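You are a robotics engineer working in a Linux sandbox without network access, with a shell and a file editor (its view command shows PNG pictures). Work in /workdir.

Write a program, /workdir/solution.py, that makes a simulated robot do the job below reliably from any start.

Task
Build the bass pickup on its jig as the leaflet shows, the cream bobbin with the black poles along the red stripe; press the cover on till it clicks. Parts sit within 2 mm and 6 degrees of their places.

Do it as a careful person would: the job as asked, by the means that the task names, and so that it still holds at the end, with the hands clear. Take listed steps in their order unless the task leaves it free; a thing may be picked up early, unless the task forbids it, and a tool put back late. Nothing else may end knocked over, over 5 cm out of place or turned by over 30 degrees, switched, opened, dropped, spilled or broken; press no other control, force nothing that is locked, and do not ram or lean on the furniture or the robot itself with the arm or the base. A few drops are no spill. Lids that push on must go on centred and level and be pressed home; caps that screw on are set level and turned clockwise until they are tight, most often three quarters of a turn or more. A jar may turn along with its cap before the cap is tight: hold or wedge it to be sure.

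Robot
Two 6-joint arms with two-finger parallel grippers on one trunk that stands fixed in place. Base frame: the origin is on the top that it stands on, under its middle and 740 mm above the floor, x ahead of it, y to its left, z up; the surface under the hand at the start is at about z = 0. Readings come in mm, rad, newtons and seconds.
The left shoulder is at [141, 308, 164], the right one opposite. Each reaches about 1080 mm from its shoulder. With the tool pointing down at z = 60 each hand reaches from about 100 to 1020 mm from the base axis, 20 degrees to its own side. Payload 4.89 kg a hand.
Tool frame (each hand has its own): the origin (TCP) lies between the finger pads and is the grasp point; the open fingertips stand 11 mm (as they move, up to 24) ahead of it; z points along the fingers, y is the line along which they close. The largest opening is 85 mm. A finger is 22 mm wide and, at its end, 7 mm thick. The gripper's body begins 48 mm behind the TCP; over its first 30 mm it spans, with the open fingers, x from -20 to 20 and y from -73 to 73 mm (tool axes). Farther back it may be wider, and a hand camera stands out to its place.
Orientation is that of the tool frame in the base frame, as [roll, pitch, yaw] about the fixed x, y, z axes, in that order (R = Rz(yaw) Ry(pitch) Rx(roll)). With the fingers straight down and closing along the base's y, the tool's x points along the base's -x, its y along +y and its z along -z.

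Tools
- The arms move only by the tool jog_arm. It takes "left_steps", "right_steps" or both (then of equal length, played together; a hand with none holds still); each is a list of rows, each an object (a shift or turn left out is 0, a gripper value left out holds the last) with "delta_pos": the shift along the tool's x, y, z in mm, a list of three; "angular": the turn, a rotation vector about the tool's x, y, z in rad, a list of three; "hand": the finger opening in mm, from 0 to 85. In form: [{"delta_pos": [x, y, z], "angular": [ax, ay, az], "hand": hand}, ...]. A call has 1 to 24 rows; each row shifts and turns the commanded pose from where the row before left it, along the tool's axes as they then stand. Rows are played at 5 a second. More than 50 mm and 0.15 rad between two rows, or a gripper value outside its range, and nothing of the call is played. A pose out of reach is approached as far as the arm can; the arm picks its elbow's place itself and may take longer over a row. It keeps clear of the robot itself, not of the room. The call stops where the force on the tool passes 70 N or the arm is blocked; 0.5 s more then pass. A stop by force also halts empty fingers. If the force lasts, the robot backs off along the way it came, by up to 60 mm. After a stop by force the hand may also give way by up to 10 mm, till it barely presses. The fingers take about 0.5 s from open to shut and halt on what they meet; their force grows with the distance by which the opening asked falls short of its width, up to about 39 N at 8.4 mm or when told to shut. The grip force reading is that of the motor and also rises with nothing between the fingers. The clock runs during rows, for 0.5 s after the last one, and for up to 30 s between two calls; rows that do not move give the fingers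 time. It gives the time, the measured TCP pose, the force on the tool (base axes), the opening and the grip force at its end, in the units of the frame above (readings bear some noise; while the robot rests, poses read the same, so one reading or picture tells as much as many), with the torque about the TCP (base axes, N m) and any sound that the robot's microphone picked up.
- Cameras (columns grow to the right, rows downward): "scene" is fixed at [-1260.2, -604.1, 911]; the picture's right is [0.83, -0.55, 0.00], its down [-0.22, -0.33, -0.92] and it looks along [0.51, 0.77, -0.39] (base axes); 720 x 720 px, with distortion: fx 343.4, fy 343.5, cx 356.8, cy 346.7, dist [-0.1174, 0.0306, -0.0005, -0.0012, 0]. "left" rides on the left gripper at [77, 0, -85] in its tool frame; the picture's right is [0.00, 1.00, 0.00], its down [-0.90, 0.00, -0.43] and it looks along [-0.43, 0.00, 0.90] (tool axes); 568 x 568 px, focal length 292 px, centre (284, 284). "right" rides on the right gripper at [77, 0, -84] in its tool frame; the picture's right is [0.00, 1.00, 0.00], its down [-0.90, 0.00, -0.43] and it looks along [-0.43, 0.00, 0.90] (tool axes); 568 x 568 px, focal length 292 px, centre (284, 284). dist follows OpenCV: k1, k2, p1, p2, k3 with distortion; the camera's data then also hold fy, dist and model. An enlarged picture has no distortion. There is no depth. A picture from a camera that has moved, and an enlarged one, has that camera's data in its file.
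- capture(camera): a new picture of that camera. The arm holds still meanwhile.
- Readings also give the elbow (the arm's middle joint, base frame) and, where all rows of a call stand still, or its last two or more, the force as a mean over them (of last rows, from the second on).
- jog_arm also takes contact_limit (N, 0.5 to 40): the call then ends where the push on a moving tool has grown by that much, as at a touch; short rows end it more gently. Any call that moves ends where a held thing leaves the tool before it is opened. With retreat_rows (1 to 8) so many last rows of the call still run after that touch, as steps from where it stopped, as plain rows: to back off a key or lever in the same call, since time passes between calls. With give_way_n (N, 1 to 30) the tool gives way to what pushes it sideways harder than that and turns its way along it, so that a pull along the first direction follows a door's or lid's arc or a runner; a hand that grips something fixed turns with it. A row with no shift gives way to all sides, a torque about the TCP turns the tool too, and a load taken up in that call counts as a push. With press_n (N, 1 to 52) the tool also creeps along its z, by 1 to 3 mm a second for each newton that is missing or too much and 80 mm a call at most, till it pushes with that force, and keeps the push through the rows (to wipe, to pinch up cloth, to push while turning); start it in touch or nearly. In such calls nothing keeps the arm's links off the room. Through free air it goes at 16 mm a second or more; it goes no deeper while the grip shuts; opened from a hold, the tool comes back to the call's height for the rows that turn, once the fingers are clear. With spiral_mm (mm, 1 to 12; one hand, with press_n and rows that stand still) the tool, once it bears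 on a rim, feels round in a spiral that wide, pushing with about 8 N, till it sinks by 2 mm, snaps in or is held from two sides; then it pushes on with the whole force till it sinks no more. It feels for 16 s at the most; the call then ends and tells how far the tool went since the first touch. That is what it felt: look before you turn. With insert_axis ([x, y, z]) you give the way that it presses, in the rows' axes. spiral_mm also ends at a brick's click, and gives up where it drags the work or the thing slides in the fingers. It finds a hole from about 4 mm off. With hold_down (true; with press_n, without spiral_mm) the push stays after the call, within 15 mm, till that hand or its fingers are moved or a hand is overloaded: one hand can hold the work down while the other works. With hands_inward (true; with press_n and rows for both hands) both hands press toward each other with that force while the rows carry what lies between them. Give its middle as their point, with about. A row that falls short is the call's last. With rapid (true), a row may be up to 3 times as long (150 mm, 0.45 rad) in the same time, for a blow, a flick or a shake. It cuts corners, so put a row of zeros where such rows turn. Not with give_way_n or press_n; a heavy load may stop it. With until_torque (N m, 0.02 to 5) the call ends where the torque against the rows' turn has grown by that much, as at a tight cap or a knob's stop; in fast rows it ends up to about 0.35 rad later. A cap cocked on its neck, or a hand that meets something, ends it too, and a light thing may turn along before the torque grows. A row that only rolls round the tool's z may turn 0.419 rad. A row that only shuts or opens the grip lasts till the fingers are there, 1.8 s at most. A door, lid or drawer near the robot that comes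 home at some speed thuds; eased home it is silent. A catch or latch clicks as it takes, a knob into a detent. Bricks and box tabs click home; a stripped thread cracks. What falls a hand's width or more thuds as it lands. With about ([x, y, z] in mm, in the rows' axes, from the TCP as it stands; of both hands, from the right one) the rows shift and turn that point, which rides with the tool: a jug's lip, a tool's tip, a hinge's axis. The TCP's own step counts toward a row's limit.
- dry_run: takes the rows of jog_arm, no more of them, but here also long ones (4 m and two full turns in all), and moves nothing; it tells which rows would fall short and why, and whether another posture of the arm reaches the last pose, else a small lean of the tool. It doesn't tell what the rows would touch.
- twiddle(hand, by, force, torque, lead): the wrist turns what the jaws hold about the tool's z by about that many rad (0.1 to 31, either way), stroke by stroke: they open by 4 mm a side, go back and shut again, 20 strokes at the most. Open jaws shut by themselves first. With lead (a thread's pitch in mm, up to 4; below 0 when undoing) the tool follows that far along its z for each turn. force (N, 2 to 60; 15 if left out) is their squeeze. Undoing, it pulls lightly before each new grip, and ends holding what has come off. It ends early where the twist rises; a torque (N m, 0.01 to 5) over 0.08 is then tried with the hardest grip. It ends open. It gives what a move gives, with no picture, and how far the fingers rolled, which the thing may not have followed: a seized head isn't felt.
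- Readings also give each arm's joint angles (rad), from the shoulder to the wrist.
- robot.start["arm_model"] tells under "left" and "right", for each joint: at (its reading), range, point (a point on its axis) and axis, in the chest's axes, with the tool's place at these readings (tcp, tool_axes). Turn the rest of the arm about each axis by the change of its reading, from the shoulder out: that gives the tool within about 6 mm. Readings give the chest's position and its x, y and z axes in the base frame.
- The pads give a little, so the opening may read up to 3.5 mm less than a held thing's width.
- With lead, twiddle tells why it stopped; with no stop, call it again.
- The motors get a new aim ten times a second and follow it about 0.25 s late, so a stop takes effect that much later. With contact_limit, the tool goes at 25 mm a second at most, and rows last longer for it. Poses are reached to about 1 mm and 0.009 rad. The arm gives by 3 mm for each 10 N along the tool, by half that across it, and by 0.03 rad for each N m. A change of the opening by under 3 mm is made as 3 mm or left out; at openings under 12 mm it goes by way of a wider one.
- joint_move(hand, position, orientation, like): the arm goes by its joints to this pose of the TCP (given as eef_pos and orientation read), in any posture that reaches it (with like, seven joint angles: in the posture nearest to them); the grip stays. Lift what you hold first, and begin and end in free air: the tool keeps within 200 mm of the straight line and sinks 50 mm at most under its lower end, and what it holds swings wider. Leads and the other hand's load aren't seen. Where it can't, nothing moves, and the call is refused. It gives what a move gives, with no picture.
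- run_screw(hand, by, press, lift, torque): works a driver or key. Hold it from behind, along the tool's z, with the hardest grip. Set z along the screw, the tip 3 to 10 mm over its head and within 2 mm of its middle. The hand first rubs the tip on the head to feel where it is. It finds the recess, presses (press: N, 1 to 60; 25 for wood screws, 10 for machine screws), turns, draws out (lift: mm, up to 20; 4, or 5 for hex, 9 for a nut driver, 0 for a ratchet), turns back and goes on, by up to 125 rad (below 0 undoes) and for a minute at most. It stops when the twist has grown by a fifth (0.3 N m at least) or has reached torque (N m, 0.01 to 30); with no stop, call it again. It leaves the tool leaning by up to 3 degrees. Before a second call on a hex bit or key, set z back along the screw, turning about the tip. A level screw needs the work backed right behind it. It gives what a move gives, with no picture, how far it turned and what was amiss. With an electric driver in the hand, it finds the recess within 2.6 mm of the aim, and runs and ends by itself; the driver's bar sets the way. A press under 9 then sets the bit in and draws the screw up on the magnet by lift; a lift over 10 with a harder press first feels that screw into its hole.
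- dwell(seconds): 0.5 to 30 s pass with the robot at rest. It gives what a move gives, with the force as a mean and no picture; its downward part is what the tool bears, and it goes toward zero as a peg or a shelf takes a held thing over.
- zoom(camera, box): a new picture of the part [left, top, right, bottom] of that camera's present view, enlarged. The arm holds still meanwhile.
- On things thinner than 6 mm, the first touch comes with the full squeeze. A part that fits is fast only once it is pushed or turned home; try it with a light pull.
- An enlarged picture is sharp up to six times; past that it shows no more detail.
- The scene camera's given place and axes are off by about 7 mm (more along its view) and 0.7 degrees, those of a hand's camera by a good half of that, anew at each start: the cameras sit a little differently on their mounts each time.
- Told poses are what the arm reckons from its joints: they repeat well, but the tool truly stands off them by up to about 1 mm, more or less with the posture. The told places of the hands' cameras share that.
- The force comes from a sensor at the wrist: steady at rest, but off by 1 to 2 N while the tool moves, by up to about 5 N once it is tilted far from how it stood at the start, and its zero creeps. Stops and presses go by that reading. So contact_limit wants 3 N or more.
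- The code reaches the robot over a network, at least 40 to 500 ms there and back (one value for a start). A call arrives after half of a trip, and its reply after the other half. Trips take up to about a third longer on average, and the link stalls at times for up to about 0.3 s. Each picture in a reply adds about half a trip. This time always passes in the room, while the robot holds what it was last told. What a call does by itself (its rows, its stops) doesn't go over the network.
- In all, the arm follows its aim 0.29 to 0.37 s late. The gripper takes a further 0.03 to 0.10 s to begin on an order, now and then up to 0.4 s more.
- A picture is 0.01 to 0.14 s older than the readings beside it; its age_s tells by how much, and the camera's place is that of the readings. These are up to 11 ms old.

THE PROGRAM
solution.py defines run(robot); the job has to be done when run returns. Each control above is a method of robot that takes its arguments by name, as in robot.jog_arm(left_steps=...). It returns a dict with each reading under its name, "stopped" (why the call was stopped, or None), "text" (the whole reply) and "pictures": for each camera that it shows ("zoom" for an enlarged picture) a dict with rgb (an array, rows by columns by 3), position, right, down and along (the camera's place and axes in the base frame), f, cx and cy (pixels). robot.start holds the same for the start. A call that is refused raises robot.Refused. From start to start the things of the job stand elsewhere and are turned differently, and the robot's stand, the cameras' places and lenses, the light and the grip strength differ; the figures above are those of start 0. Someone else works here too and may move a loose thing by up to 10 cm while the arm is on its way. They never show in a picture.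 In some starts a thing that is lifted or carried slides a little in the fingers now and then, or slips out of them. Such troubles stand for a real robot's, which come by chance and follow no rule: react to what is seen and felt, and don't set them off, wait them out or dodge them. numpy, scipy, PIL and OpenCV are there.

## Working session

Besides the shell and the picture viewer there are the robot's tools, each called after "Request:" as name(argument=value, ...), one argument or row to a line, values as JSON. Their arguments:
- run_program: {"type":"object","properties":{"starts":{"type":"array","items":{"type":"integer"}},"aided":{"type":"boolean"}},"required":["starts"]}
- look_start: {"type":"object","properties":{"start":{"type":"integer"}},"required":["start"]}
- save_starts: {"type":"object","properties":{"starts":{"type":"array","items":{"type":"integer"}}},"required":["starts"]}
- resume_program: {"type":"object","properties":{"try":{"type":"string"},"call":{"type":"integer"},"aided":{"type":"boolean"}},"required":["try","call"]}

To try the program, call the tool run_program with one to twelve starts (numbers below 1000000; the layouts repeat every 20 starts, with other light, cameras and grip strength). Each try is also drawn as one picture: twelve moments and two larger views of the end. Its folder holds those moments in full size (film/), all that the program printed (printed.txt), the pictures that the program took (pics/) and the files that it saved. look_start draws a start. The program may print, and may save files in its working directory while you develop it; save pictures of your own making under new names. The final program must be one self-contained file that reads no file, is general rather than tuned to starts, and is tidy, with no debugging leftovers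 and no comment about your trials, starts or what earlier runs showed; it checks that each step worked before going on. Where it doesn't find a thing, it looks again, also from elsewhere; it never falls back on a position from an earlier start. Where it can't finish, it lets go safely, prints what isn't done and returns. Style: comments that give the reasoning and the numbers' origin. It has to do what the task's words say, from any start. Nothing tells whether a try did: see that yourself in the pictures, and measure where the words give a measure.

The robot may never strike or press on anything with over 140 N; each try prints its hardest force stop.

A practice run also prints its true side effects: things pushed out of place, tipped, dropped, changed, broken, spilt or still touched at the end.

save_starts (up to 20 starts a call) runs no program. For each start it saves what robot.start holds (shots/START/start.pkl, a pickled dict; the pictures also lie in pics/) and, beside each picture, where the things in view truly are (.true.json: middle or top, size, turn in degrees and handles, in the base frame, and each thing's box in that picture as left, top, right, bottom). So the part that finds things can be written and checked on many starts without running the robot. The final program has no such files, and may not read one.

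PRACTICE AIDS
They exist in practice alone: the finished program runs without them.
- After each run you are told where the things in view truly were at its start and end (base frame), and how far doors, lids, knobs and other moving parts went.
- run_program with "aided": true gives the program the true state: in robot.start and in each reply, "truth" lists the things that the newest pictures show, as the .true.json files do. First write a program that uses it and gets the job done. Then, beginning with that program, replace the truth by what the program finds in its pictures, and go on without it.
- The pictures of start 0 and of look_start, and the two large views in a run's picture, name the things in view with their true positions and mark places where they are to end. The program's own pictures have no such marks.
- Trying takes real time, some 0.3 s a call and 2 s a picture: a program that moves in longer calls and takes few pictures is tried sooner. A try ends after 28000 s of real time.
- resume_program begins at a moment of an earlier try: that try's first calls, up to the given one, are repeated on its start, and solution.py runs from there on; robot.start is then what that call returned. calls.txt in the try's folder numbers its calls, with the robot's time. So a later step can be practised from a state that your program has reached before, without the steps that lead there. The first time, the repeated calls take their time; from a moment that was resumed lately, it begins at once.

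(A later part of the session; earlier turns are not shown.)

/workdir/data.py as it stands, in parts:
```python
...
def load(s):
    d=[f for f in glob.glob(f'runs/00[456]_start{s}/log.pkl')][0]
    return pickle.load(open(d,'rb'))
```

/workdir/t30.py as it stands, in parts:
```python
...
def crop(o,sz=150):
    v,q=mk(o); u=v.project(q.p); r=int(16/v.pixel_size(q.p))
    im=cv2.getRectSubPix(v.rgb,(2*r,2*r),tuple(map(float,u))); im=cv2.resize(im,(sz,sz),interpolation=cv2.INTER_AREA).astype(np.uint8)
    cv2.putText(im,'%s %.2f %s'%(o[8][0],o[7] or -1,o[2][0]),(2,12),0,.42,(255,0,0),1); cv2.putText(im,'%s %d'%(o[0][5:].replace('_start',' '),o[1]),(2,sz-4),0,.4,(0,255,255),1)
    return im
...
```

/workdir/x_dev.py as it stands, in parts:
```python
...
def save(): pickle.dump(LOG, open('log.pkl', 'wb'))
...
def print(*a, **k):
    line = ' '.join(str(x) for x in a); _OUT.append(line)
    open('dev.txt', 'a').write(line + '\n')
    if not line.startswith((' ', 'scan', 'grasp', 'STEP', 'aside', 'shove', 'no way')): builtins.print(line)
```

```bash
cd /workdir && sed -n 560,662p solution.py; sed -n 724,816p solution.py; sed -n 960,993p solution.py; sed -n 1096,1166p solution.py; sed -n 1424,1522p solution.py
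```

```text
            return None
    return best.x[:6], jig


def pole_top_edges(eye):
    """A standing pole, with little weight on its side: a silver one mirrors the ground there."""
    edges = pole_edges(eye)
    top = edges[:, 2] >= POLE_LENGTH / 2 - POLE_CHAMFER - 1e-6
    return np.vstack([edges[top], edges[~top][::3]])


def lying_silver_edges(eye):
    """A lying pole, with its frame's x downward, whose flanks mirror the ground and vanish in it.
    What shows instead are the two lines where it mirrors the horizon."""
    edges, end = pole_edges(eye), math.copysign(POLE_LENGTH / 2 - POLE_CHAMFER, eye[2])
    lines = []
    for way in (-1, 1):
        angle = (math.atan2(eye[1], eye[0]) % (2 * math.pi) + math.pi + way * math.pi / 2) / 2
        x, y = POLE_RADIUS * math.cos(angle), POLE_RADIUS * math.sin(angle)
        lines.append(segment((x, y, way * -end), (x, y, way * end), 0.7))
    return np.vstack([edges[np.abs(edges[:, 5]) < 0.9], *lines])


def pole_guesses(place, ground):
    """(shape, pose, turns, spread) for a pole that stands, and for a black and a silver one that lie, at a place."""
    lying = (Pose.of(*place[:2], ground + POLE_RADIUS, pitch=math.pi / 2), np.arange(18) * math.pi / 18,
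             [0.05, 1, 1, 0.1, 0.001, 0.001])
    return ((pole_top_edges, Pose.of(*place[:2], ground + POLE_LENGTH / 2), (0.0,), [1, 1, 0.05, 0.001, 0.001, 0.001]),
            (pole_edges, *lying), (lying_silver_edges, *lying))


def pole_candidates(view, bench):
    """(score, place) of all that may be a pole, in a view that is blind to the known things."""
    found, tile = [], 90
    corners = np.array([[i, j, 0] for i in (-1, 0, 1) for j in (-1, 0, 1)]) * tile / 2
    rimless = view.without(bench.rim, 3.0)      # the board's rim looks like a lying pole's sides
    for x in np.arange(-90, 600, tile):
        for y in np.arange(-540, 600, tile):
            middle = np.array([x, y, 0.0])
            # Beyond 50 degrees from the plumb line the picture gets too coarse.
            near = np.linalg.norm((middle - view.camera.p)[:2]) < 1.2 * view.camera.p[2]
            if near and view.shows(middle + corners).any():
                for shape, pose, turns, _ in pole_guesses(middle, min(bench.ground(middle), BOARD_TOP)):
                    found += matches(rimless if pose.tilt else view, shape, pose, tile / 2, turns[::2], count=4)
    return [(score, pose.p) for score, pose in found if score > 0.3]


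def find_pole(view, bench, place, radius, sight=None):
    """The best (score, pose) of a pole, standing or lying, near a place in an enlarged view.
    sight is the line (eye, direction) along which it was seen from elsewhere."""
    def best_on(level, around, reach):
        # Its shadow and its chamfer give good matches 1 or 2 mm beside the right one; sharpness decides.
        found = []
        for shape, guess, turns, spread in pole_guesses(view.on_plane(view.project(around), level + 7), level):
            for score, pose in matches(view, shape, guess, reach, turns, cell=0.5, count=5, apart=0.9):
                pose = refine([view], shape, pose, spread, reach=0.6)
                found.append(((score + crispness(view, shape, pose)) / 2, pose))
        return max(found, key=lambda entry: entry[0])

    levels = (*bench.LEVELS, DECK)
    first = min(levels, key=lambda level: abs(level + 7 - place[2]))
    score, pose = best_on(first, place, radius)

    # One picture only gives a line of sight. The pole is where that line meets ground of
    # the right height; near an edge two levels may do, and the other line of sight decides.
    def doubt(level):
        spot = view.on_plane(view.project(pose.p), pose.p[2] - first + level)
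        aside = np.linalg.norm(np.cross(spot - sight[0], sight[1])) if sight else 0.0
        grounded = [abs(bench.ground(spot + step) - level) < 1 for step in arc(0, 0, 0, 2, 4)[:, :3]]
        return 20 * (not any(grounded)) + min(aside, 10) + abs(level - first) / 9

    level = min(levels, key=doubt)
    return (score, pose) if level == first else best_on(level, pose.p, 5.0)


def pole_shade(view, pose):
    """Above 0 for a silver pole, below for a black one. The top does not tell, as a black one glares grey."""
    eye = pose.inverse() @ view.camera.p
    bearing, up = math.atan2(eye[1], eye[0]), np.sign(eye[2])
    # The chamfer mirrors the room: a silver one at 57 of 255 or more, a black one at under 35.
    chamfer = arc(0, 0, up * (POLE_LENGTH - POLE_CHAMFER) / 2, POLE_RADIUS - POLE_CHAMFER / 2, 32,
                  bearing - math.pi / 2, math.pi)[None, :, :3]
    shade = math.log(np.percentile(view.grey(pose @ chamfer), 25) / 45)
    if math.hypot(eye[0], eye[1]) < 0.25 * abs(eye[2]):
        return shade
    # The side mirrors the ground: a silver one at 0.7 of its brightness or more, a black one at under 0.55.
    angle, along = np.meshgrid(bearing + np.linspace(-0.8, 0.8, 9), np.linspace(-5, 4, 7))
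    normals = np.stack([np.cos(angle), np.sin(angle), 0 * angle], axis=-1) @ pose.R.T
    side = pose.p + POLE_RADIUS * normals + np.multiply.outer(up * along, pose.R[:, 2])
    if pose.tilt < 0.8:
        # The very spots that it mirrors: by the board's edge the ground is light on one side and dark on the other.
        rays = side - view.camera.p
        rays -= 2 * (rays * normals).sum(axis=-1, keepdims=True) * normals
        ground, share = side + rays * (pose.p[2] - POLE_LENGTH / 2 - side[..., 2:]) / rays[..., 2:], 50
    else:
        # A lying one mirrors the lamps along its back, so its darker parts count.
        ground, share = (pose.p + arc(0, 0, -POLE_RADIUS, 16, 32)[:, :3])[None], 25
    if view.shows(side).mean() < 0.5 or view.shows(ground).mean() < 0.4:
        return shade
    pole, around = (view.grey(points)[view.shows(points)] for points in (side, ground))
    return shade + math.log(np.percentile(pole, share) / np.median(around) / 0.63)


# ------------------------------------------------------- things and steps

class Kind:
    def __init__(self, name, size, edges, top, sure, shade=None):
        self.name, self.size, self.edges = name, size, edges
        self.top = top      # the height of its top in its own frame
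        self.sure = sure    # the score that shadows and other things' edges do not reach
        self.shade = shade  # tells its colour, if there are two


BASEPLATE = Kind('baseplate', TRAY, BASEPLATE_EDGES, TRAY[2], 0.55)
COIL = Kind('bobbin', BOBBIN, BOBBIN_EDGES, BOBBIN[2], 0.66, bobbin_shade)
LID = Kind('cover', COVER, COVER_EDGES, COVER[2], 0.66)
POLE = Kind('pole', (2 * POLE_RADIUS, 2 * POLE_RADIUS, POLE_LENGTH), pole_edges, POLE_LENGTH / 2, 0.47, pole_shade)


class Thing:
    def __init__(self, kind, pose, view):
        self.kind, self.pose = kind, pose
        self.sight = view.camera.p, unit(pose.p - view.camera.p)
        self.shades = []        # from each look: above 0 speaks for a light colour, below for black
        self.failures = 0
        self.note_colour(view)

    @property
    def light(self):
        """Cream or silver rather than black, by the last and closest looks; None if its kind has one colour."""
        return bool(np.median(self.shades[1:][-3:] or self.shades) > 0) if self.shades else None

    def may_be(self, light):
        """The first look is from afar, and may mistake the colour."""
        return len(self.shades) < 2 or self.light == light

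    @property
    def lying(self):
        return self.kind is POLE and abs(self.pose.R[2, 2]) < 0.7

    def boxes(self, pose=None):
        pose = pose or self.pose
        half = np.array(self.kind.size) / 2
        if self.kind is POLE:
            return [Box(pose, -half, half)]
        boxes = [Box(pose, half * [-1, -1, 0], half * [1, 1, 2])]
        if self.kind is BASEPLATE:
            boxes.append(Box(pose, (-EAR_SPAN / 2, -EAR_WIDTH / 2, 0), (EAR_SPAN / 2, EAR_WIDTH / 2, FLOOR)))
        return boxes

    def note_colour(self, view):
        if self.kind.shade:
            self.shades.append(self.kind.shade(view, self.pose))


def boxes_of(things):
    return [box for thing in things for box in thing.boxes()]


DEPTH = 7.0     # of a grasp: most of a flat part's side, with 2 mm left under the fingertips
SHALLOW = 3.7   # lets a bobbin sink 2 mm into its pocket before a fingertip lands on the other one


class Step:
    """A part of the pickup and its seat.

    hosts   the earlier steps whose parts carry it; none for the jig
    place   its seat in their frame
    entry   how high over its seat it meets the rim that it has to pass
    under   how high over the jig there is something under the fingertips
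    depth   how far down from its top the fingers take it
    """

    def __init__(self, name, kind, light, hosts, place, entry, under, depth=DEPTH):
        self.name, self.kind, self.light, self.hosts = name, kind, light, hosts
        self.place, self.entry, self.under, self.depth = Pose.of(*place), entry, under, depth


POCKET = TRAY[2] - FLOOR
STEPS = [
    Step('baseplate', BASEPLATE, None, (), (0, 0, 0), PIN_HEIGHT, 0),
    Step('cream bobbin', COIL, True, (0,), (0, -ROW, FLOOR), POCKET, TRAY[2]),
    # One finger comes down on the first bobbin, so the second is taken by its very top.
    Step('black bobbin', COIL, False, (0,), (0, ROW, FLOOR), POCKET, FLOOR + BOBBIN[2], depth=SHALLOW),
    *(Step('silver pole', POLE, True, (2,), (x, 0, POLE_LENGTH / 2), BOBBIN[2], FLOOR + POLE_LENGTH) for x in HOLES),
    *(Step('black pole', POLE, False, (1,), (x, 0, POLE_LENGTH / 2), BOBBIN[2], FLOOR + POLE_LENGTH) for x in HOLES),
    Step('cover', LID, None, (1, 2), (0, 0, POCKET), BOBBIN[2] - POCKET, 0),
]


# -------------------------------------------------------------------- arms

TOOL_AXES = np.diag([-1.0, 1.0, -1.0])      # the robot's tool frame in the upright hand frame
SHOULDER_OFFSET = 135.0                     # the arm's plane passes its base this far aside
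GIVE = 0.3                                  # mm for each N along the tool, by the data sheet

                break

    def grip(self, opening):
        self.play([{'hand': float(opening)}])
        return self.opening

    def view_of(self, picture):
        view = View(picture, self.correction)
        view.hand = view.told @ self.mount.inverse()    # steadier than the tool's own reading
        return view.without(finger_boxes(view.hand, self.opening))

    def zoom(self, across, down, share):
        """An enlarged picture; its middle and its size are given as shares of the whole one."""
        size = len(self.lens['rgb'])
        edge = int(size * np.clip(share, 1 / 6, 1))     # past six times there is no more detail
        left, top = (int(np.clip(at * size - edge / 2, 0, size - edge)) for at in (across, down))
        reply = self.robot.zoom(camera=self.side, box=[left, top, left + edge, top + edge])
        return self.view_of(reply['pictures']['zoom'])

    def look(self, point=None, width=None):
        """A picture: all of it, or enlarged to so many mm around a point."""
        if point is None:
            return self.view_of(self.robot.capture(camera=self.side)['pictures'][self.side])
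        x, y, z = (self.pose @ self.mount).nudged(self.correction).inverse() @ point
        f, cx, cy = (self.lens[key] / len(self.lens['rgb']) for key in ('f', 'cx', 'cy'))
        # Off the picture's middle a thing is drawn longer.
        return self.zoom(cx + f * x / z, cy + f * y / z, f * width * math.hypot(x, y, z) / z ** 2)


# ------------------------------------------------------------------ grasps

HOVER = 60.0        # from this far back the hand looks at what it is going to take




class Hold:
    """A thing in the fingers, which have just shut on it."""

    def __init__(self, arm, thing):
        self.arm, self.thing, self.width = arm, thing, arm.opening
        self.inside = arm.pose.inverse() @ thing.pose   # its pose in the hand's frame
        self.inside.p[1] = 0.0                          # the fingers draw it to their middle
        x, _, z = self.inside.R[:, 2]
        self.endwise = thing.kind is POLE and abs(z) > 0.7      # so that the hand can stand it up
        if self.endwise:
            # A pole has no front, so its frame is turned to suit the hand.
            self.inside.R = Pose.of(pitch=math.atan(x / z)).R

    @property
    def pose(self):
        return self.arm.pose @ self.inside

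    @property
    def kept(self):
        return abs(self.arm.opening - self.width) < 3

    @property
    def reach(self):
        """How far it hangs below the TCP when the hand is upright."""
        return -min(box.lattice((2, 2, 2))[:, 2].min() for box in self.thing.boxes(self.inside))

    def hand_for(self, pose):
        return pose @ self.inside.inverse()

    def check(self):
        if not self.kept:
            raise Setback('the %s slipped out' % self.thing.kind.name)

    def see(self, view):
        """Renew the thing's pose in the hand. Between flat pads it can slide and nod, but hardly turn otherwise."""
        edges, before = self.thing.kind.edges, view.hand @ self.inside
        # A pole is too small to show its distance; that is left to the touch.
        sink = 0.2 if self.thing.kind is POLE else 1.0

        def fitted(guess, sink=sink, nod=0.04):
            pose = refine([view], edges, guess, [2, 1, sink, 0.005, nod, 0.01], reach=1.5)
            return support(view, edges, pose), pose

        score, pose = fitted(before)
        change = before.inverse() @ pose
        if self.thing.kind is not POLE and abs(change.p[2]) < 1.5 and change.tilt < 0.02:
            # The picture tells the distance to 1 % only. Unless it has slid, the grasp tells it better.
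            score, pose = fitted(before, 0.03, 0.001)
        if score < 0.8:     # it may have slid by more than the fit reaches
            slid = [view.hand @ Pose(self.inside.p - [0, 0, drop], Pose.of(pitch=nod).R @ self.inside.R)
                    for drop in (0, 2.5) for nod in np.arange(-3, 4) * 0.08]
            rough = sorted((matches(view, edges, guess, 8, cell=0.5)[0] for guess in slid), key=lambda found: -found[0])
            other = max((fitted(guess) for _, guess in rough[:3]), key=lambda found: found[0])
            score, pose = other if other[0] > score + 0.08 else (score, pose)
        if score > 0.5:
            self.inside = view.hand.inverse() @ pose
        return score > 0.5

    def felt(self, lower):
        """The touch says that it hangs so much lower than was thought: farther along the line of sight, then."""
        sight = self.inside.p - self.arm.mount.p
        self.inside = self.inside.shifted(sight * lower / -sight[2])


# --------------------------------------------------------------------- job

HIGH = 390.0        # a hand at this height clears the leaflet (265) and all else on the table
TRAVEL = 120.0      # and at this one, everything on the board

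        return view

    def look_at_pickup(self, arm):
        return arm.look(self.jig @ [0, 0, 12], 165)

    def see_jig(self, view):
        """Follow the jig, and with it all that is built. False if it is not near its last place."""
        view = in_red(view.without(boxes_of(self.built), 0.5))
        pose = refine([view], STRIPE_EDGES, self.jig, LEVEL, reach=3.0)
        seen = support(view, STRIPE_EDGES, pose, least=0.1) > 0.6
        if seen:
            self.move_jig(pose)
        return seen

    def see_built(self, view, thing):
        """Renew the pose of a flat part of the pickup, if it shows. Gives the share of its edges that do."""
        later = self.built[self.built.index(thing) + 1:]
        view = view.without(boxes_of(later), 0.5)
        pose = refine([view], thing.kind.edges, thing.pose, 0.3 * LEVEL, reach=1.0)
        share = support(view, thing.kind.edges, pose, least=0.2)
        if share > 0.6:
            thing.pose = Pose.of(*pose.p[:2], thing.pose.p[2], pose.yaw)
        return share

    def seat(self, step):
        hosts = [self.built[index].pose for index in step.hosts] or [self.jig]
        yaw = self.jig.yaw + np.mean([wrap(host.yaw - self.jig.yaw) for host in hosts])
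        return Pose.of(*np.mean([host.p for host in hosts], axis=0), yaw) @ step.place

    # ---- picking up and setting aside

    def bother(self, arm, hand):
        """What speaks against this arm at this pose, on the scale of a grasp's cost: a wound-up
        wrist, a reach across to the other side, a change of arms, and having failed there before."""
        across = max(0, -arm.sign * hand.p[1] - 120)
        failed = sum(arm is other and np.linalg.norm(hand.p - old.p) < 15 and abs(wrap(hand.yaw - old.yaw)) < 0.6
                     for other, old in self.failed)
        return 0.3 * arm.winding(hand) + across / 20 + 4 * (arm is not self.active) + 10 * failed

    def plan_grasp(self, thing, depth):
        """The best (arm, grasp) that has room and is within reach. The hand is left hovering there."""
        options = [(arm, grasp, thing.pose @ grasp.hand)
                   for grasp in grasps_of(thing, thing.pose, depth) for arm in self.arms]
        options.sort(key=lambda option: option[1].cost + self.bother(option[0], option[2]))
        obstacles, unreached = self.obstacles(but=thing), set()
        for arm, grasp, hand in options:
            high, over = Pose([*hand.p[:2], TRAVEL + 50], hand.R), hand @ Pose.of(z=HOVER)
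            attitude = (arm, *hand.R.round(2).flat)
            # The last joint ends at 3.05.
            if arm.winding(hand) < 2.8 and attitude not in unreached and grasp.fits(arm, hand, obstacles):
                if arm.reaches(high, over, hand) and self.go(arm, over, grasp.opening):
                    return arm, grasp
                unreached.add(attitude)
        # It, or what seems to be in the way, may have been moved since; the second time it is believed.
        if thing.kind is not POLE and self.doubted(thing.pose.p):
            self.shove(thing)
        self.loose = [other for other in self.loose if np.linalg.norm(other.pose.p - thing.pose.p) > 80] + [thing]
        self.doubt(thing, 'there is no room to take the %s' % thing.kind.name)

    def pick(self, thing, step):
        for _ in range(3):
            before = thing.pose
            arm, grasp = self.plan_grasp(thing, step.depth)
            self.see_again(arm, thing)
            if thing.light != step.light:
                raise Setback('this %s has the other colour' % thing.kind.name)
            change = before.inverse() @ thing.pose
            if (np.linalg.norm(change.p) < 6 and change.tilt < 0.3
                    and grasp.fits(arm, thing.pose @ grasp.hand, self.obstacles(but=thing))):
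                break
        else:
            raise Setback('the %s does not stay put' % thing.kind.name)
        self.failed.append((arm, thing.pose @ grasp.hand))      # until the fingers have it
        arm.move(thing.pose @ grasp.hand @ Pose.of(z=22))
        before = thing.pose
        view = self.see_again(arm, thing)
        if (before.inverse() @ thing.pose).tilt > 0.3 or thing.light != step.light:
            raise Setback('the %s is not as it looked from afar' % thing.kind.name)
        hand = thing.pose @ grasp.hand
        if thing.kind is COIL:
            thing.pose = thing.pose @ Pose.of(yaw=math.pi * (copper_end(view, thing.pose) > 0))
        arm.move(hand @ Pose.of(z=14))
        # A touch on the way down means that something is under a finger; in the last 2 mm it is the ground.
        if arm.feel(hand, limit=4, step=3) and (hand.inverse() @ arm.pose).p[2] > 2:
            self.doubt(thing, 'something is in the way of the fingers')
        error = (hand.inverse() @ arm.pose).p[2]
        if abs(error) > 0.6:
            arm.follow([arm.aimed @ Pose.of(z=-error)])
        if not thing.kind.size[1] - 2.5 < arm.grip(0) < grasp.width + 2.5:
            arm.grip(grasp.opening)
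            self.doubt(thing, 'the fingers missed the %s' % thing.kind.name)
        self.forget(thing)
        self.failed.pop()
        self.hold = Hold(arm, thing)
        # Straight up at first, since the hand may be nearly flat; then back the way it came.
        arm.move(hand.shifted([0, 0, 6]), (hand @ Pose.of(z=25)).shifted([0, 0, 6]), step=15)
        self.hold.check()

    def shove(self, thing):
```

```bash
cd /workdir && cat build.sh final.sh ed.py t43.py trouble.sh; cat x_dev.py; grep -n "#dev" src/*.py | cut -c1-220
```

```text
#!/bin/bash
# usage: build.sh [experiment file]
cd /workdir; cat src/[a-w]_*.py > lib.py; if [ -n "$1" ]; then cat lib.py "$@" > solution.py; else cp lib.py solution.py; fi; python3 -m py_compile solution.py
#!/bin/bash
# the final, self-contained build: no dev lines
cd /workdir; cat src/[a-w]_*.py | grep -v '#dev$' > solution.py; python3 -m py_compile solution.py && (python3 -m pyflakes solution.py 2>/dev/null || true); awk 'length > 120 {print FILENAME": "FNR": "length}' solution.py; wc -l solution.py
def sub(f,a,b):
    f='/workdir/src/'+f; s=open(f).read(); assert s.count(a)==1,(f,a,s.count(a)); open(f,'w').write(s.replace(a,b))
import sys,pickle,cv2,numpy as np
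from PIL import Image
d=sys.argv[1]; ns=[int(a) for a in sys.argv[2:]]
L=pickle.load(open('runs/'+d+'/log.pkl','rb')); ims=[]
for n in ns:
    p=L[n]; im=cv2.imdecode(p['rgb'],1); im=cv2.resize(im,(440,440),interpolation=cv2.INTER_AREA); cv2.putText(im,'%d %s'%(n,p['tag']),(4,24),0,.8,(255,0,0),2); ims.append(im)
    print(n,[(t['name'],t['centre'],t['yaw'],t['tilt']) for t in (p['truth'] or []) if 'pole' in t['name'] and t['centre'][2]>38])
c=4 if len(ims)>6 else 3
ims+=[np.zeros_like(ims[0])]*(-len(ims)%c)
Image.fromarray(np.vstack([np.hstack(ims[i:i+c]) for i in range(0,len(ims),c)])).save('m1.png')
#!/bin/bash
for d in "$@"; do echo "== $d"; awk '/ pic /{p=$2;next} /^STEP/{st=$2} /^ +move/ && !/stopped/{next} {h2=h1;h1=h0;h0=$0} /trying again|^Stopped/{print "  ["st" p"p"] " h2; print "        " h1; print "        " h0} /rub |BLOCKED|no way|proud (-?[1-9])/{print "  ["st" p"p"] "$0}' runs/$d/dev.txt | cut -c1-150; done


# ---- dev only
import pickle
np.set_printoptions(precision=2, suppress=True, linewidth=170)
LOG = []
class Spy:
    def __init__(s, robot):
        s.r = robot; s.start = robot.start; s.Refused = robot.Refused; s.truth = {}; s.pic = None; s.n = 0; s.last = robot.start
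    def __getattr__(s, k):
        f = getattr(s.r, k)
        def g(**kw):
            if s.n == 1300:
                s.n += 1; raise Unfinished('dev call limit')
            r = f(**kw); s.n += 1
            if k in ('jog_arm', 'dwell'): s.last = r
            if k in ('zoom', 'capture'):
                h = kw['camera']; p = dict(r['pictures']['zoom' if k == 'zoom' else h]); t = r.get('truth')
                t = t['things'] if isinstance(t, dict) else t
                p.update(hand=h, eef=s.last.get(h + '_eef_pos'), ori=s.last.get(h + '_orientation'), opening=s.last.get(h + '_opening'), truth=t, tag=TAG[0], call=s.n)
                p['rgb'] = cv2.imencode('.png', np.asarray(p['rgb'], np.uint8))[1]; LOG.append(p); s.things = t; print('      pic', len(LOG) - 1, TAG[0])
            return r
        return g
TAG = ['']
def save(): pickle.dump(LOG, open('log.pkl', 'wb'))
import warnings; warnings.simplefilter("ignore")
def six(p):
    return np.r_[p.p, np.degrees(Rotation.from_matrix(p.R).as_euler('ZYX'))]
def info(job):
    LOG.append(dict(tag='info', cal={a.side: dict(correction=a.correction, jig=(a.jig.p, a.jig.R), mount=(a.mount.p, a.mount.R), bias=a.bias) for a in job.arms if hasattr(a, 'jig')})); save()
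def say(r, h):
    print('   ', r['clock'], r[h+'_eef_pos'], r[h+'_force'], r[h+'_opening'], r['stopped'], [l for l in r['text'].split('\n') if not any(l.startswith(k) for k in ('left', 'right', 'clock', 'chest', 'head pan', 'stopped'))])
def tr(robot, *names):
    for t in robot.things or []:
        if any(n in t['name'] for n in names): print('    truth', t['name'], t['centre'], t['yaw'], t['tilt'], t['foot_top_z'])

import builtins
_OUT = []
def print(*a, **k):
    line = ' '.join(str(x) for x in a); _OUT.append(line)
    open('dev.txt', 'a').write(line + '\n')
    if not line.startswith((' ', 'scan', 'grasp', 'STEP', 'aside', 'shove', 'no way')): builtins.print(line)
src/d_finding.py:66:        print('   calibration', np.array([support(in_red(view), edges, jig, 0.6) for view in views]))  #dev
src/d_finding.py:188:    print('   lining %.2f %.2f' % (lining(1), lining(-1)))  #dev
src/e_arm.py:124:        print('      move', off[:3], np.degrees(off[3:]), self.reading['stopped'] or '')  #dev
src/e_arm.py:152:            print('   press', self.pose.p, self.force, self.opening, self.clicked)  #dev
src/f_hold.py:57:        print('   held %.2f' % score, six(view.hand.inverse() @ pose), 'was', six(self.inside)[[0, 2, 4]])  #dev
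src/g_job.py:147:        arm.jig = self.jig  #dev
src/g_job.py:173:                print('  ', kind.name, '%.2f %.2f' % (score, share), six(pose))  #dev
src/g_job.py:187:                print('   pole %.2f %.2f' % (_, sure), six(pose), '%.2f' % pole_shade(view, pose))  #dev
src/g_job.py:195:        TAG[0] = 'deck'  #dev
src/g_job.py:199:            print('   pole deck %.2f' % sure, six(pose), view.open.mean())  #dev
src/g_job.py:235:                print('no way to', arm.side, six(station))  #dev
src/g_job.py:237:            print('scan', arm.side, six(station), [kind.name for kind in kinds])  #dev
src/g_job.py:238:            TAG[0] = 'scan'  #dev
src/g_job.py:258:        TAG[0] = 'again'  #dev
src/g_job.py:268:        print('   again', thing.kind.name, '%.2f' % score, six(pose), 'by', (pose.p - thing.pose.p), '%.2f' % thing.kind.shade(view, pose) if thing.kind.shade else '')  #dev
src/g_job.py:285:        print('   jig', six(pose)[[0, 1, 3]], '%.2f' % support(view, STRIPE_EDGES, pose, least=0.1))  #dev
src/g_job.py:296:        print('   built', thing.kind.name, '%.2f' % share, six(self.jig.inverse() @ pose)[[0, 1, 3]])  #dev
src/g_job.py:328:                    print('grasp', arm.side, six(hand), grasp.cost)  #dev
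src/g_job.py:366:        print('   at grasp', six(hand.inverse() @ arm.pose), arm.force)  #dev
src/g_job.py:390:                    print('shove', six(hand), push)  #dev
src/g_job.py:393:                    print('   shoved', six(arm.pose), arm.force, arm.reading['stopped'])  #dev
src/g_job.py:429:                    print('aside', six(pose), six(hand))  #dev
src/g_job.py:451:        TAG[0] = 'held'  #dev
src/g_job.py:489:            print('   rubbed', six(seat.inverse() @ hold.pose)[:3], arm.force)  #dev
src/g_job.py:496:                print('   stop', six(seat.inverse() @ hold.pose)[:3], arm.force)  #dev
src/g_job.py:515:        print('   lowered', six(seat.inverse() @ hold.pose)[:3], arm.force, 'bottom %.1f' % bottom, 'in' if inside else 'BLOCKED')  #dev
src/g_job.py:552:        print('   touch %.1f' % proud())  #dev
src/g_job.py:558:                print('   rub %.1f' % proud(), arm.force)  #dev
src/g_job.py:562:        print('   proud %.1f' % proud(), arm.clicked)  #dev
src/g_job.py:575:        TAG[0] = 'set'  #dev
src/g_job.py:580:        print('   shown', shown)  #dev
src/g_job.py:642:            print('STEP', len(self.built), step.name, self.active.reading['clock'])  #dev
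src/g_job.py:663:    robot = Spy(robot)  #dev
src/g_job.py:670:    info(job)  #dev
```

```bash
cd /workdir && python3 - <<'E'
from PIL import Image, ImageDraw
ns=[297,300,309,319,331,343,353,390,393,403,483,486]
W=4;S=460
m=Image.new('RGB',(W*S,3*S))
for i,n in enumerate(ns):
    im=Image.open('runs/036_start222/pics/%03d_zoom.png'%n).convert('RGB')
    w=im.size[0]
    im=im.crop((w*0.25,w*0.25,w*0.75,w*0.9)).resize((int(S*0.5/0.65),S),Image.LANCZOS)
    im=im.point(lambda v:min(255,int(255*(v/255)**0.7)))
    ImageDraw.Draw(im).text((4,4),str(n),fill=(255,0,255))
    m.paste(im,((i%W)*S,(i//W)*S))
m.save('m222b.png')
E
```

```text
(no output)
```

View /workdir/m222b.png

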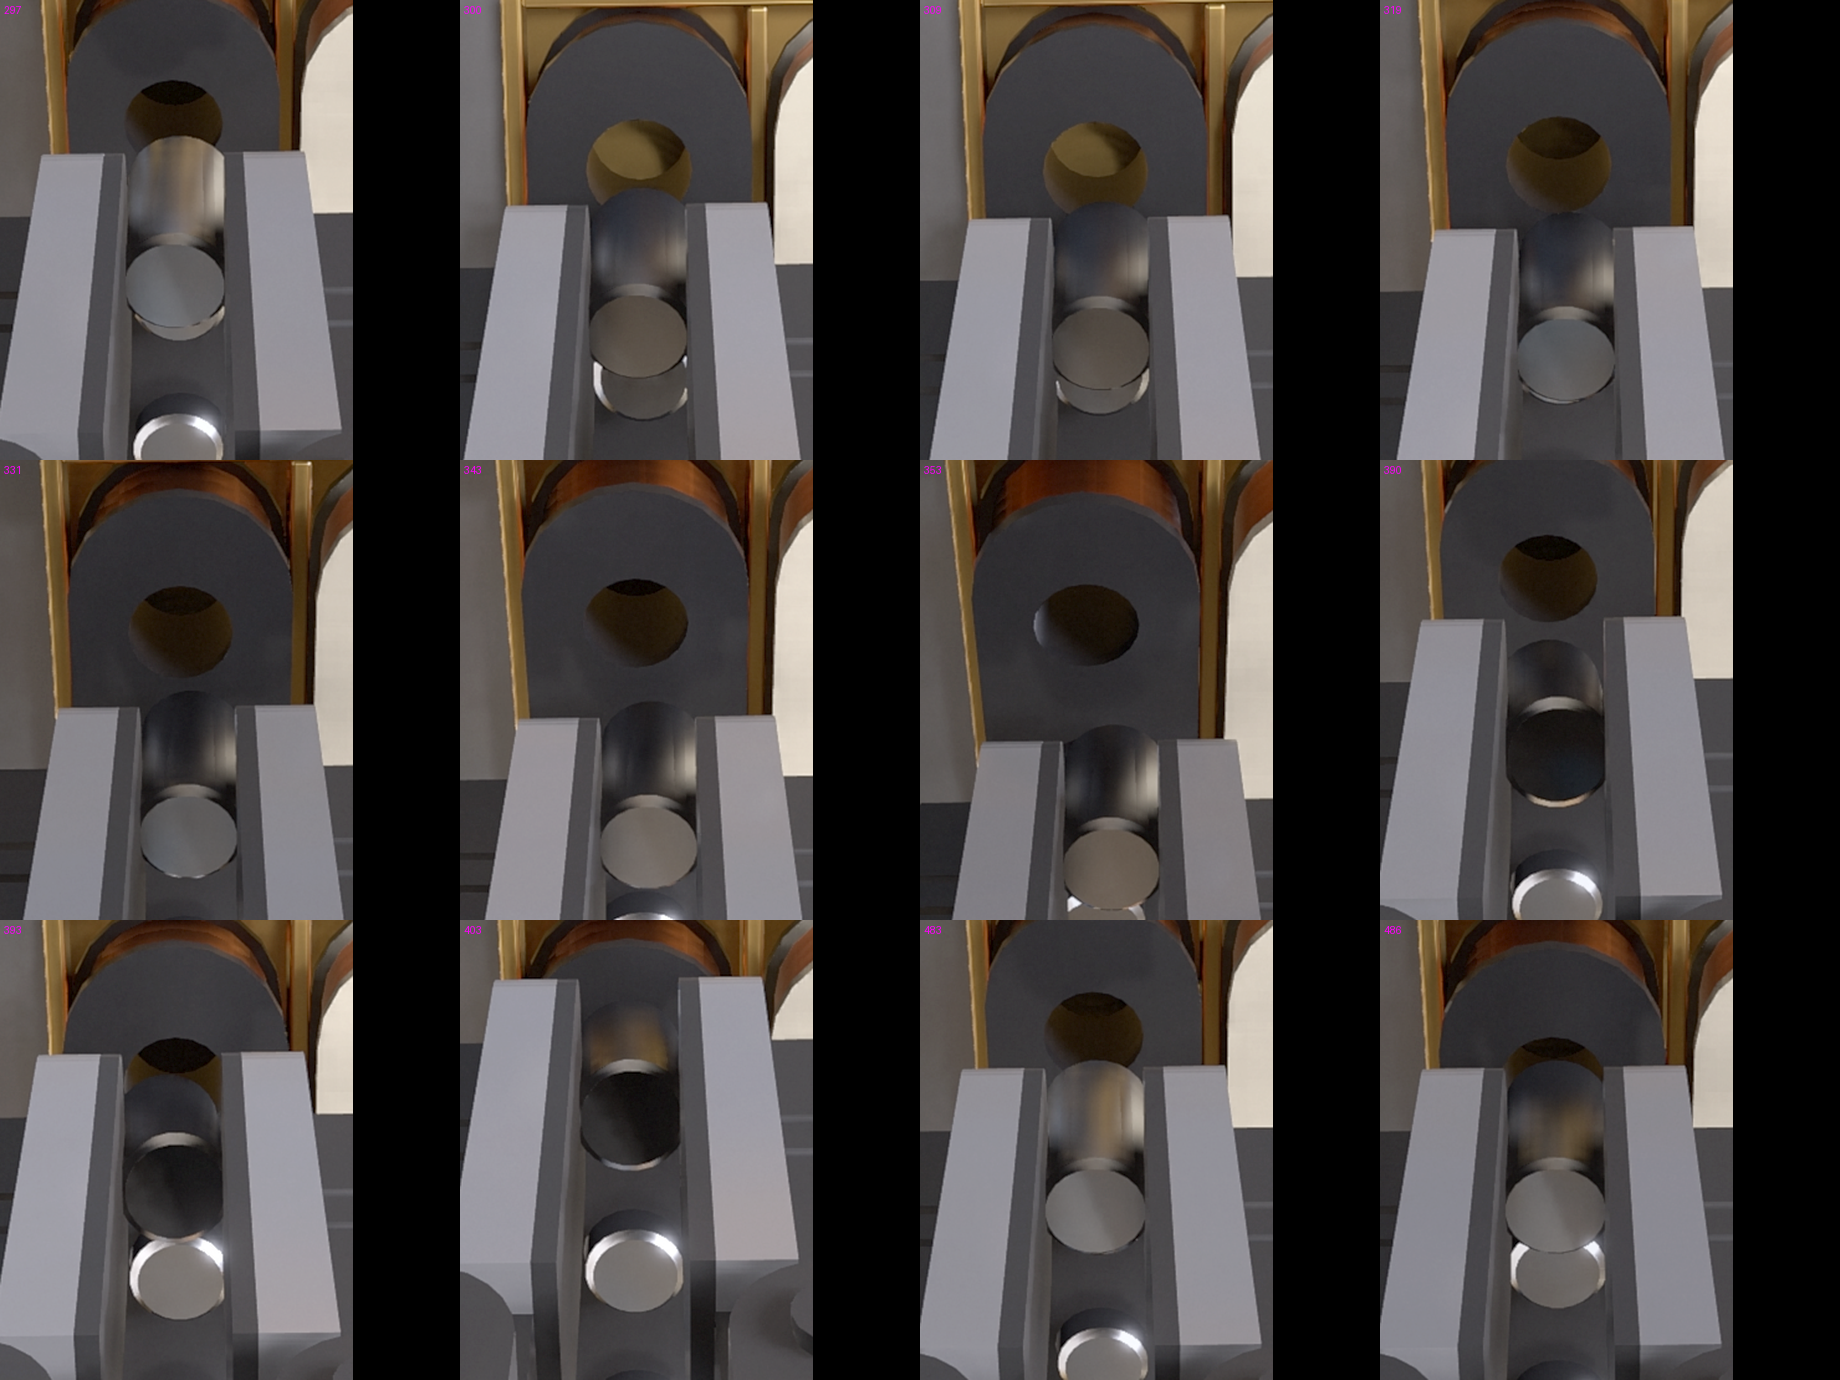

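```bash
cd /workdir && ./build.sh x_dev.py && python3 - <<'E'
import json,numpy as np
from scipy.spatial.transform import Rotation
for n in [297,300,309,319,331,343,353,390,393,403,483,486]:
    j=json.load(open('runs/036_start222/pics/%03d_zoom.json'%n))
    a=np.array(j['along']); print(n,np.round(j['position'],1),'camera off plumb %.1f'%np.degrees(np.arccos(-a[2])))
E
ls runs | wc -l; ls runs/0{28,29,30,31,32,33,34}*/log.pkl 2>/dev/null | wc -l
```

```text
297 [265.5 -85.1 177.4] camera off plumb 25.3
300 [266.6 -52.5 180.7] camera off plumb 13.3
309 [266.1 -56.1 179. ] camera off plumb 15.4
319 [266.6 -66.5 174.2] camera off plumb 20.6
331 [266.3 -77.1 168.3] camera off plumb 26.0
343 [266.9 -85.1 161.9] camera off plumb 31.0
353 [265.3 -96.7 151.6] camera off plumb 38.2
390 [265.5 -83.6 176.6] camera off plumb 25.4
393 [265.9 -74.1 175.8] camera off plumb 19.7
403 [265.4 -82.6 175. ] camera off plumb 20.2
483 [265.8 -84.  176.1] camera off plumb 25.3
486 [266.4 -85.4 167.1] camera off plumb 25.8
154
23
```

Request:
run_program(
  starts=[222],
  aided=true,
)

```text
start 222: the program ran to its end; ended at 643 s after 497 calls; force stops 0; side effects: none; picture: runs/037_start222/film.png
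truly, at the start (base frame, mm): brass baseplate middle [360.0, 175.0, 22.0], turned -90.0 degrees; cream wound bobbin middle [340.0, 20.0, 16.0], turned -93.0 degrees; black wound bobbin middle [390.0, 20.0, 16.0], turned -87.0 degrees; pickup cover middle [347.0, -174.0, 14.0], turned -18.0 degrees; leaflet middle [550.0, 24.0, 133.0], turned -90.0 degrees; board wiper middle [800.0, -50.0, 75.0], turned -10.0 degrees; drum key middle [779.0, 349.0, 66.0], turned -70.0 degrees; drum tension gauge middle [810.0, 210.0, 112.0], turned -90.0 degrees; blue parts board middle [285.0, 20.0, 9.0], turned -90.0 degrees; pickup jig middle [255.0, 20.0, 23.0], turned -90.0 degrees; glockenspiel middle [840.0, 650.0, 80.0], turned -90.0 degrees
truly, at the end (base frame, mm): brass baseplate middle [255.0, 20.0, 34.0], turned -90.0 degrees; cream wound bobbin middle [243.0, 20.0, 39.0], turned -90.0 degrees; black pole piece middle [243.0, 29.0, 41.0], turned -101.0 degrees; black pole piece middle [243.0, 10.0, 41.0], turned 116.0 degrees; black pole piece middle [243.0, -9.0, 41.0], turned -44.0 degrees; black pole piece middle [243.0, 48.0, 41.0], turned 165.0 degrees; black wound bobbin middle [266.0, 20.0, 39.0], turned -90.0 degrees; silver pole piece middle [266.0, -9.0, 41.0], turned -9.0 degrees; silver pole piece middle [266.0, 48.0, 41.0], turned -100.0 degrees; silver pole piece middle [267.0, 29.0, 41.0], turned 78.0 degrees; silver pole piece middle [266.0, 10.0, 41.0], turned 156.0 degrees; pickup cover middle [255.0, 20.0, 43.0], turned -90.0 degrees
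the pole is no longer where it was; trying again
The pickup is built.
```

```bash
cd /workdir && ls -d runs/*/log.pkl | tr '\n' ' '; echo; grep -n "held" -A1 runs/037_start222/dev.txt | grep "held 0\|held 1" | sed -n 1,40p; python3 - <<'E'
import pickle
L=pickle.load(open('runs/037_start222/log.pkl','rb'))
p=[p for p in L if p['tag']=='held'][12]
print({k:v for k,v in p.items() if k not in('rgb','truth')})
print([t for t in p['truth'] if 'pole' in t['name']][:2])
print(L[-1])
E
sed -n 826,858p final_v1.py; sed -n 905,962p final_v1.py
```

```text
runs/003_start14/log.pkl runs/004_start4/log.pkl runs/005_start0/log.pkl runs/005_start1/log.pkl runs/005_start10/log.pkl runs/005_start2/log.pkl runs/005_start3/log.pkl runs/005_start5/log.pkl runs/005_start6/log.pkl runs/005_start7/log.pkl runs/005_start8/log.pkl runs/005_start9/log.pkl runs/006_start11/log.pkl runs/006_start12/log.pkl runs/006_start13/log.pkl runs/006_start14/log.pkl runs/006_start15/log.pkl runs/006_start16/log.pkl runs/006_start17/log.pkl runs/006_start18/log.pkl runs/006_start19/log.pkl runs/007_start14/log.pkl runs/009_start21/log.pkl runs/009_start22/log.pkl runs/009_start29/log.pkl runs/009_start33/log.pkl runs/010_start20/log.pkl runs/010_start23/log.pkl runs/010_start30/log.pkl runs/010_start31/log.pkl runs/010_start32/log.pkl runs/010_start34/log.pkl runs/010_start35/log.pkl runs/010_start37/log.pkl runs/011_start26/log.pkl runs/012_start6/log.pkl runs/013_start6/log.pkl runs/014_start6/log.pkl runs/015_start0/log.pkl runs/015_start6/log.pkl runs/016_start0/log.pkl runs/016_start6/log.pkl runs/017_start0/log.pkl runs/017_start12/log.pkl runs/017_start3/log.pkl runs/020_start40/log.pkl runs/020_start41/log.pkl runs/020_start42/log.pkl runs/020_start44/log.pkl runs/020_start50/log.pkl runs/020_start51/log.pkl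 runs/021_start45/log.pkl runs/021_start47/log.pkl runs/021_start48/log.pkl runs/021_start49/log.pkl runs/021_start53/log.pkl runs/021_start54/log.pkl runs/023_start49/log.pkl runs/023_start55/log.pkl runs/023_start56/log.pkl runs/023_start57/log.pkl runs/023_start58/log.pkl runs/023_start59/log.pkl runs/024_start60/log.pkl runs/024_start61/log.pkl runs/024_start62/log.pkl runs/024_start63/log.pkl runs/024_start64/log.pkl runs/024_start65/log.pkl runs/024_start66/log.pkl runs/024_start67/log.pkl runs/024_start68/log.pkl runs/024_start69/log.pkl runs/024_start70/log.pkl runs/024_start71/log.pkl runs/026_start15/log.pkl runs/026_start3/log.pkl runs/027_start72/log.pkl runs/027_start73/log.pkl runs/027_start74/log.pkl runs/027_start75/log.pkl runs/027_start76/log.pkl runs/027_start77/log.pkl runs/027_start78/log.pkl runs/027_start79/log.pkl runs/027_start83/log.pkl runs/027_start90/log.pkl runs/027_start91/log.pkl runs/027_start92/log.pkl runs/028_start100/log.pkl runs/028_start101/log.pkl runs/028_start102/log.pkl runs/028_start104/log.pkl runs/028_start105/log.pkl runs/028_start106/log.pkl runs/028_start107/log.pkl runs/028_start108/log.pkl runs/029_start105/log.pkl runs/029_start107/log.pkl runs/029_start109/log.pkl runs/030_start102/log.pkl runs/030_start105/log.pkl runs/030_start109/log.pkl runs/031_start102/log.pkl runs/031_start105/log.pkl runs/031_start109/log.pkl runs/032_start102/log.pkl runs/032_start105/log.pkl runs/032_start109/log.pkl runs/033_start102/log.pkl runs/033_start105/log.pkl runs/033_start109/log.pkl runs/037_start222/log.pkl 
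102:   held 0.91 [ -0.21   0.12 -23.33  -0.06   0.03   0.23] was [  0.3  -23.33  -0.03]
106:   held 0.86 [ -0.25   0.16 -23.33  -0.02   0.05   0.25] was [ -0.21 -23.33   0.03]
134:   held 0.91 [  0.18   0.02 -30.68 179.97  -0.13   0.08] was [  0.28 -30.7   -0.19]
139:   held 0.89 [  0.15   0.04 -30.67 179.91  -0.1    0.07] was [  0.18 -30.68  -0.13]
168:   held 0.95 [  -0.43    0.12  -33.78 -179.93    0.09   -0.02] was [ -0.49 -33.78   0.11]
173:   held 0.92 [ -0.43   0.15 -33.78 179.86   0.09  -0.  ] was [ -0.43 -33.78   0.09]
202:   held 0.94 [ -0.56   0.2  -26.57  -0.     0.1    0.23] was [ -0.47 -26.57  -0.11]
208:   held 1.00 [ -0.57   0.2  -26.55  -0.     0.01   0.45] was [ -0.56 -26.57   0.1 ]
239:   held 0.97 [ -0.29   0.08 -26.17  -0.    -0.03   0.03] was [  0.02 -26.17  -0.05]
245:   held 0.97 [ -0.22   0.04 -26.13  -0.    -0.23  -0.02] was [ -0.29 -26.17  -0.03]
276:   held 0.94 [ -0.21   0.08 -28.85   0.     0.11   0.13] was [ -0.06 -28.87   0.12]
282:   held 1.00 [ -0.24   0.11 -28.83   0.     0.11   0.1 ] was [ -0.21 -28.85   0.11]
311:   held 1.00 [  0.11   0.16 -26.15  -0.01   0.24   0.35] was [  0.23 -26.17  -0.39]
317:   held 1.00 [  0.08   0.18 -26.13  -0.01   0.2    0.62] was [  0.11 -26.15   0.24]
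346:   held 0.97 [  0.03   0.01 -26.69  -0.     0.26   0.11] was [  0.21 -26.67  -0.12]
352:   held 1.00 [  0.     0.07 -26.71  -0.     0.5    0.28] was [  0.03 -26.69   0.26]
394:   held 1.00 [ -0.32   0.1  -26.29   0.    -0.18   0.35] was [ -0.1  -26.27  -0.12]
400:   held 0.97 [ -0.38   0.07 -26.31   0.     0.27   0.56] was [ -0.32 -26.29  -0.18]
429:   held 1.00 [  0.18   0.19 -26.49  -0.     0.25   0.46] was [  0.27 -26.47   0.16]
435:   held 1.00 [  0.12   0.2  -26.5   -0.     0.65   0.78] was [  0.18 -26.49   0.25]
480:   held 1.00 [  0.17   0.1  -26.33  -0.    -0.23  -0.02] was [  0.29 -26.27   0.1 ]
486:   held 0.97 [  0.11   0.05 -26.36   0.     0.38  -0.13] was [  0.17 -26.33  -0.23]
514:   held 0.92 [  0.12   0.03 -23.59 179.94  -0.01   0.12] was [  0.08 -23.6   -0.08]
520:   held 0.95 [  0.14   0.04 -23.59 179.95   0.     0.14] was [  0.12 -23.59  -0.01]
{'position': array([266.4, 106.6, 167.9]), 'right': array([ 1.0e+00, -7.7e-03,  8.0e-04]), 'down': array([-0.0073, -0.9033,  0.4289]), 'along': array([-0.0026, -0.4289, -0.9034]), 'f': 490.1, 'cx': 322.7, 'cy': 216.8, 'age_s': 0.027, 'hand': 'left', 'eef': [266.5, 29.3, 82.8], 'ori': [3.138, -0.002, 1.564], 'opening': 9.2, 'tag': 'held', 'call': 199}
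[{'name': 'black pole piece', 'centre': [171.0, -25.0, 18.0], 'size': [10.0, 10.0, 17.0], 'yaw': -126.0, 'tilt': 0, 'foot_top_z': [9.0, 26.0]}, {'name': 'black pole piece', 'centre': [306.0, 141.0, 18.0], 'size': [10.0, 10.0, 17.0], 'yaw': 69.0, 'tilt': 0, 'foot_top_z': [9.0, 26.0]}]
{'tag': 'info', 'cal': {'left': {'correction': array([-1.66986510e+00,  2.35678306e+00,  7.82269438e+00, -9.97848579e-03,
        7.74007238e-03, -5.00970272e-03]), 'jig': (array([254.26632879,  20.63491937,  29.        ]), array([[-6.91561147e-04,  9.99999761e-01,  0.00000000e+00],
       [-9.99999761e-01, -6.91561147e-04, -0.00000000e+00],
       [-0.00000000e+00,  0.00000000e+00,  1.00000000e+00]])), 'mount': (array([-7.67797790e+01,  6.20630496e-02,  8.44741364e+01]), array([[ 1.73577397e-03,  9.03153078e-01,  4.29315158e-01],
       [ 9.99998426e-01, -1.40973917e-03, -1.07743918e-03],
       [-3.67870116e-04,  4.29316352e-01, -9.03154103e-01]])), 'bias': array([-0.64274539,  0.69943668,  0.46970057])}, 'right': {'correction': array([ 2.43110521e+00,  2.59229064e+00, -4.99329944e+00, -3.29185959e-03,
        2.05373613e-05,  1.24287459e-02]), 'jig': (array([254.08640124,  20.42407558,  29.        ]), array([[-0.00126319,  0.9999992 ,  0.        ],
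       [-0.9999992 , -0.00126319, -0.        ],
       [-0.        ,  0.        ,  1.        ]])), 'mount': (array([-7.68193199e+01, -6.70981811e-02,  8.45356618e+01]), array([[ 1.42034264e-03,  9.03224422e-01,  4.29166199e-01],
       [ 9.99998959e-01, -1.17296518e-03, -8.40910500e-04],
       [-2.56133892e-04,  4.29166946e-01, -9.03225147e-01]])), 'bias': array([-0.63017358,  0.52507968,  0.26970057])}}}
class Arm:
    """One arm with its gripper and camera."""

    def __init__(self, robot, side):
        self.robot, self.side = robot, side
        self.sign = 1 if side == 'left' else -1
        self.base = np.array(robot.start['arm_model'][side]['point'][0][:2])
        self.foot = round_block(Pose.of(*self.base), 76, 0, 100)
        self.reading = robot.start
        self.clicked = False            # whether a catch was heard to take
        self.bias = np.zeros(3)         # from the tool's readings to the places that the camera gives
        self.correction = np.zeros(6)   # from the camera's told pose to its true one
        # Rows count from the commanded pose, which the robot does not tell, so it is tracked here.
        self.aim = self.state(self.pose)
        self.lens = robot.start['pictures'][side]
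        self.mount = self.pose.inverse() @ told_pose(self.lens)

    @property
    def pose(self):
        R = Rotation.from_euler('xyz', self.reading[self.side + '_orientation']).as_matrix()
        return Pose(self.reading[self.side + '_eef_pos'] + self.bias, R @ TOOL_AXES)

    @property
    def aimed(self):
        return Pose.of(*self.aim)

    @property
    def opening(self):
        return self.reading[self.side + '_opening']

    @property
    def force(self):
        return np.array(self.reading[self.side + '_force'])

    def play(self, rows, **options):
        self.reading = self.robot.jog_arm(**{self.side + '_steps': rows}, **options)
        self.clicked |= any(line.startswith('heard') and ('snap' in line or 'click' in line)
                            for line in self.reading['text'].splitlines())
        if 'out of reach' in self.reading['text']:
            self.aim = self.state(self.pose)
            raise Setback('the %s arm did not reach its goal' % self.side)
        return self.reading['stopped']

    def follow(self, goals, step=45.0, opening=None, **options):
        """Go through the goals in straight lines. Tells whether that was played to its end."""
        rows, states = self.path(goals, step)
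        if opening is not None:
            rows[0]['hand'] = float(opening)
        rows += [{}, {}]    # the arm comes to rest, and the force is given as a mean
        for first in range(0, len(rows), 24):
            if self.play(rows[first:first + 24], **options):
                self.aim = self.state(self.pose)
                return False
        self.aim = states[-1]
        return True

    def move(self, *goals, step=45.0, opening=None):
        """A move through free air."""
        played = self.follow(goals, step, opening)
        off = self.state(self.pose) - self.aim
        if not played:
            raise Setback(self.reading['stopped'])
        # The joints stop on a grid, up to 1.5 mm and 0.012 rad from the aim. What is common to several
        # moves is an error in the tracked aim, so a part is taken over each time; all of it if it is large.
        self.aim = self.aim + off * (1.0 if np.linalg.norm(off[:3]) > 4 or np.abs(off[3:]).max() > 0.03 else 0.35)

    def feel(self, goal, limit=3.0, step=0.7):
        """Go straight toward a goal until something is touched. Tells whether it was."""
        start, line = self.aim, self.state(goal) - self.aim
        if self.follow([goal], step, contact_limit=limit):
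            return False
        self.aim = start + line * ((self.pose.p - start[:3]) @ line[:3]) / (line[:3] @ line[:3])
        return True

    def rub(self, radius, force):
        """Press along the fingers, and meanwhile go once round a circle."""
        circle = [self.aimed @ Pose.of(x, y) for x, y, *_ in arc(0, 0, 0, radius, 12)]
        rows, _ = self.path(circle + [self.aimed], step=3)
        self.play([{}] * 2 + rows + [{}] * 2, press_n=force)
        self.aim = self.state(self.pose @ Pose.of(z=-GIVE * force))

    def press_till_click(self, limit):
        """Press down by 5 N more at a time: all at once, the force spreads the fingers. One step follows the click."""
        before = self.force[2]
        for _ in range(14):
            last = self.clicked
            self.follow([self.aimed.shifted([0, 0, -5 * GIVE])], step=0.8)
            if last or self.force[2] - before > limit:
                break

    def grip(self, opening):
```

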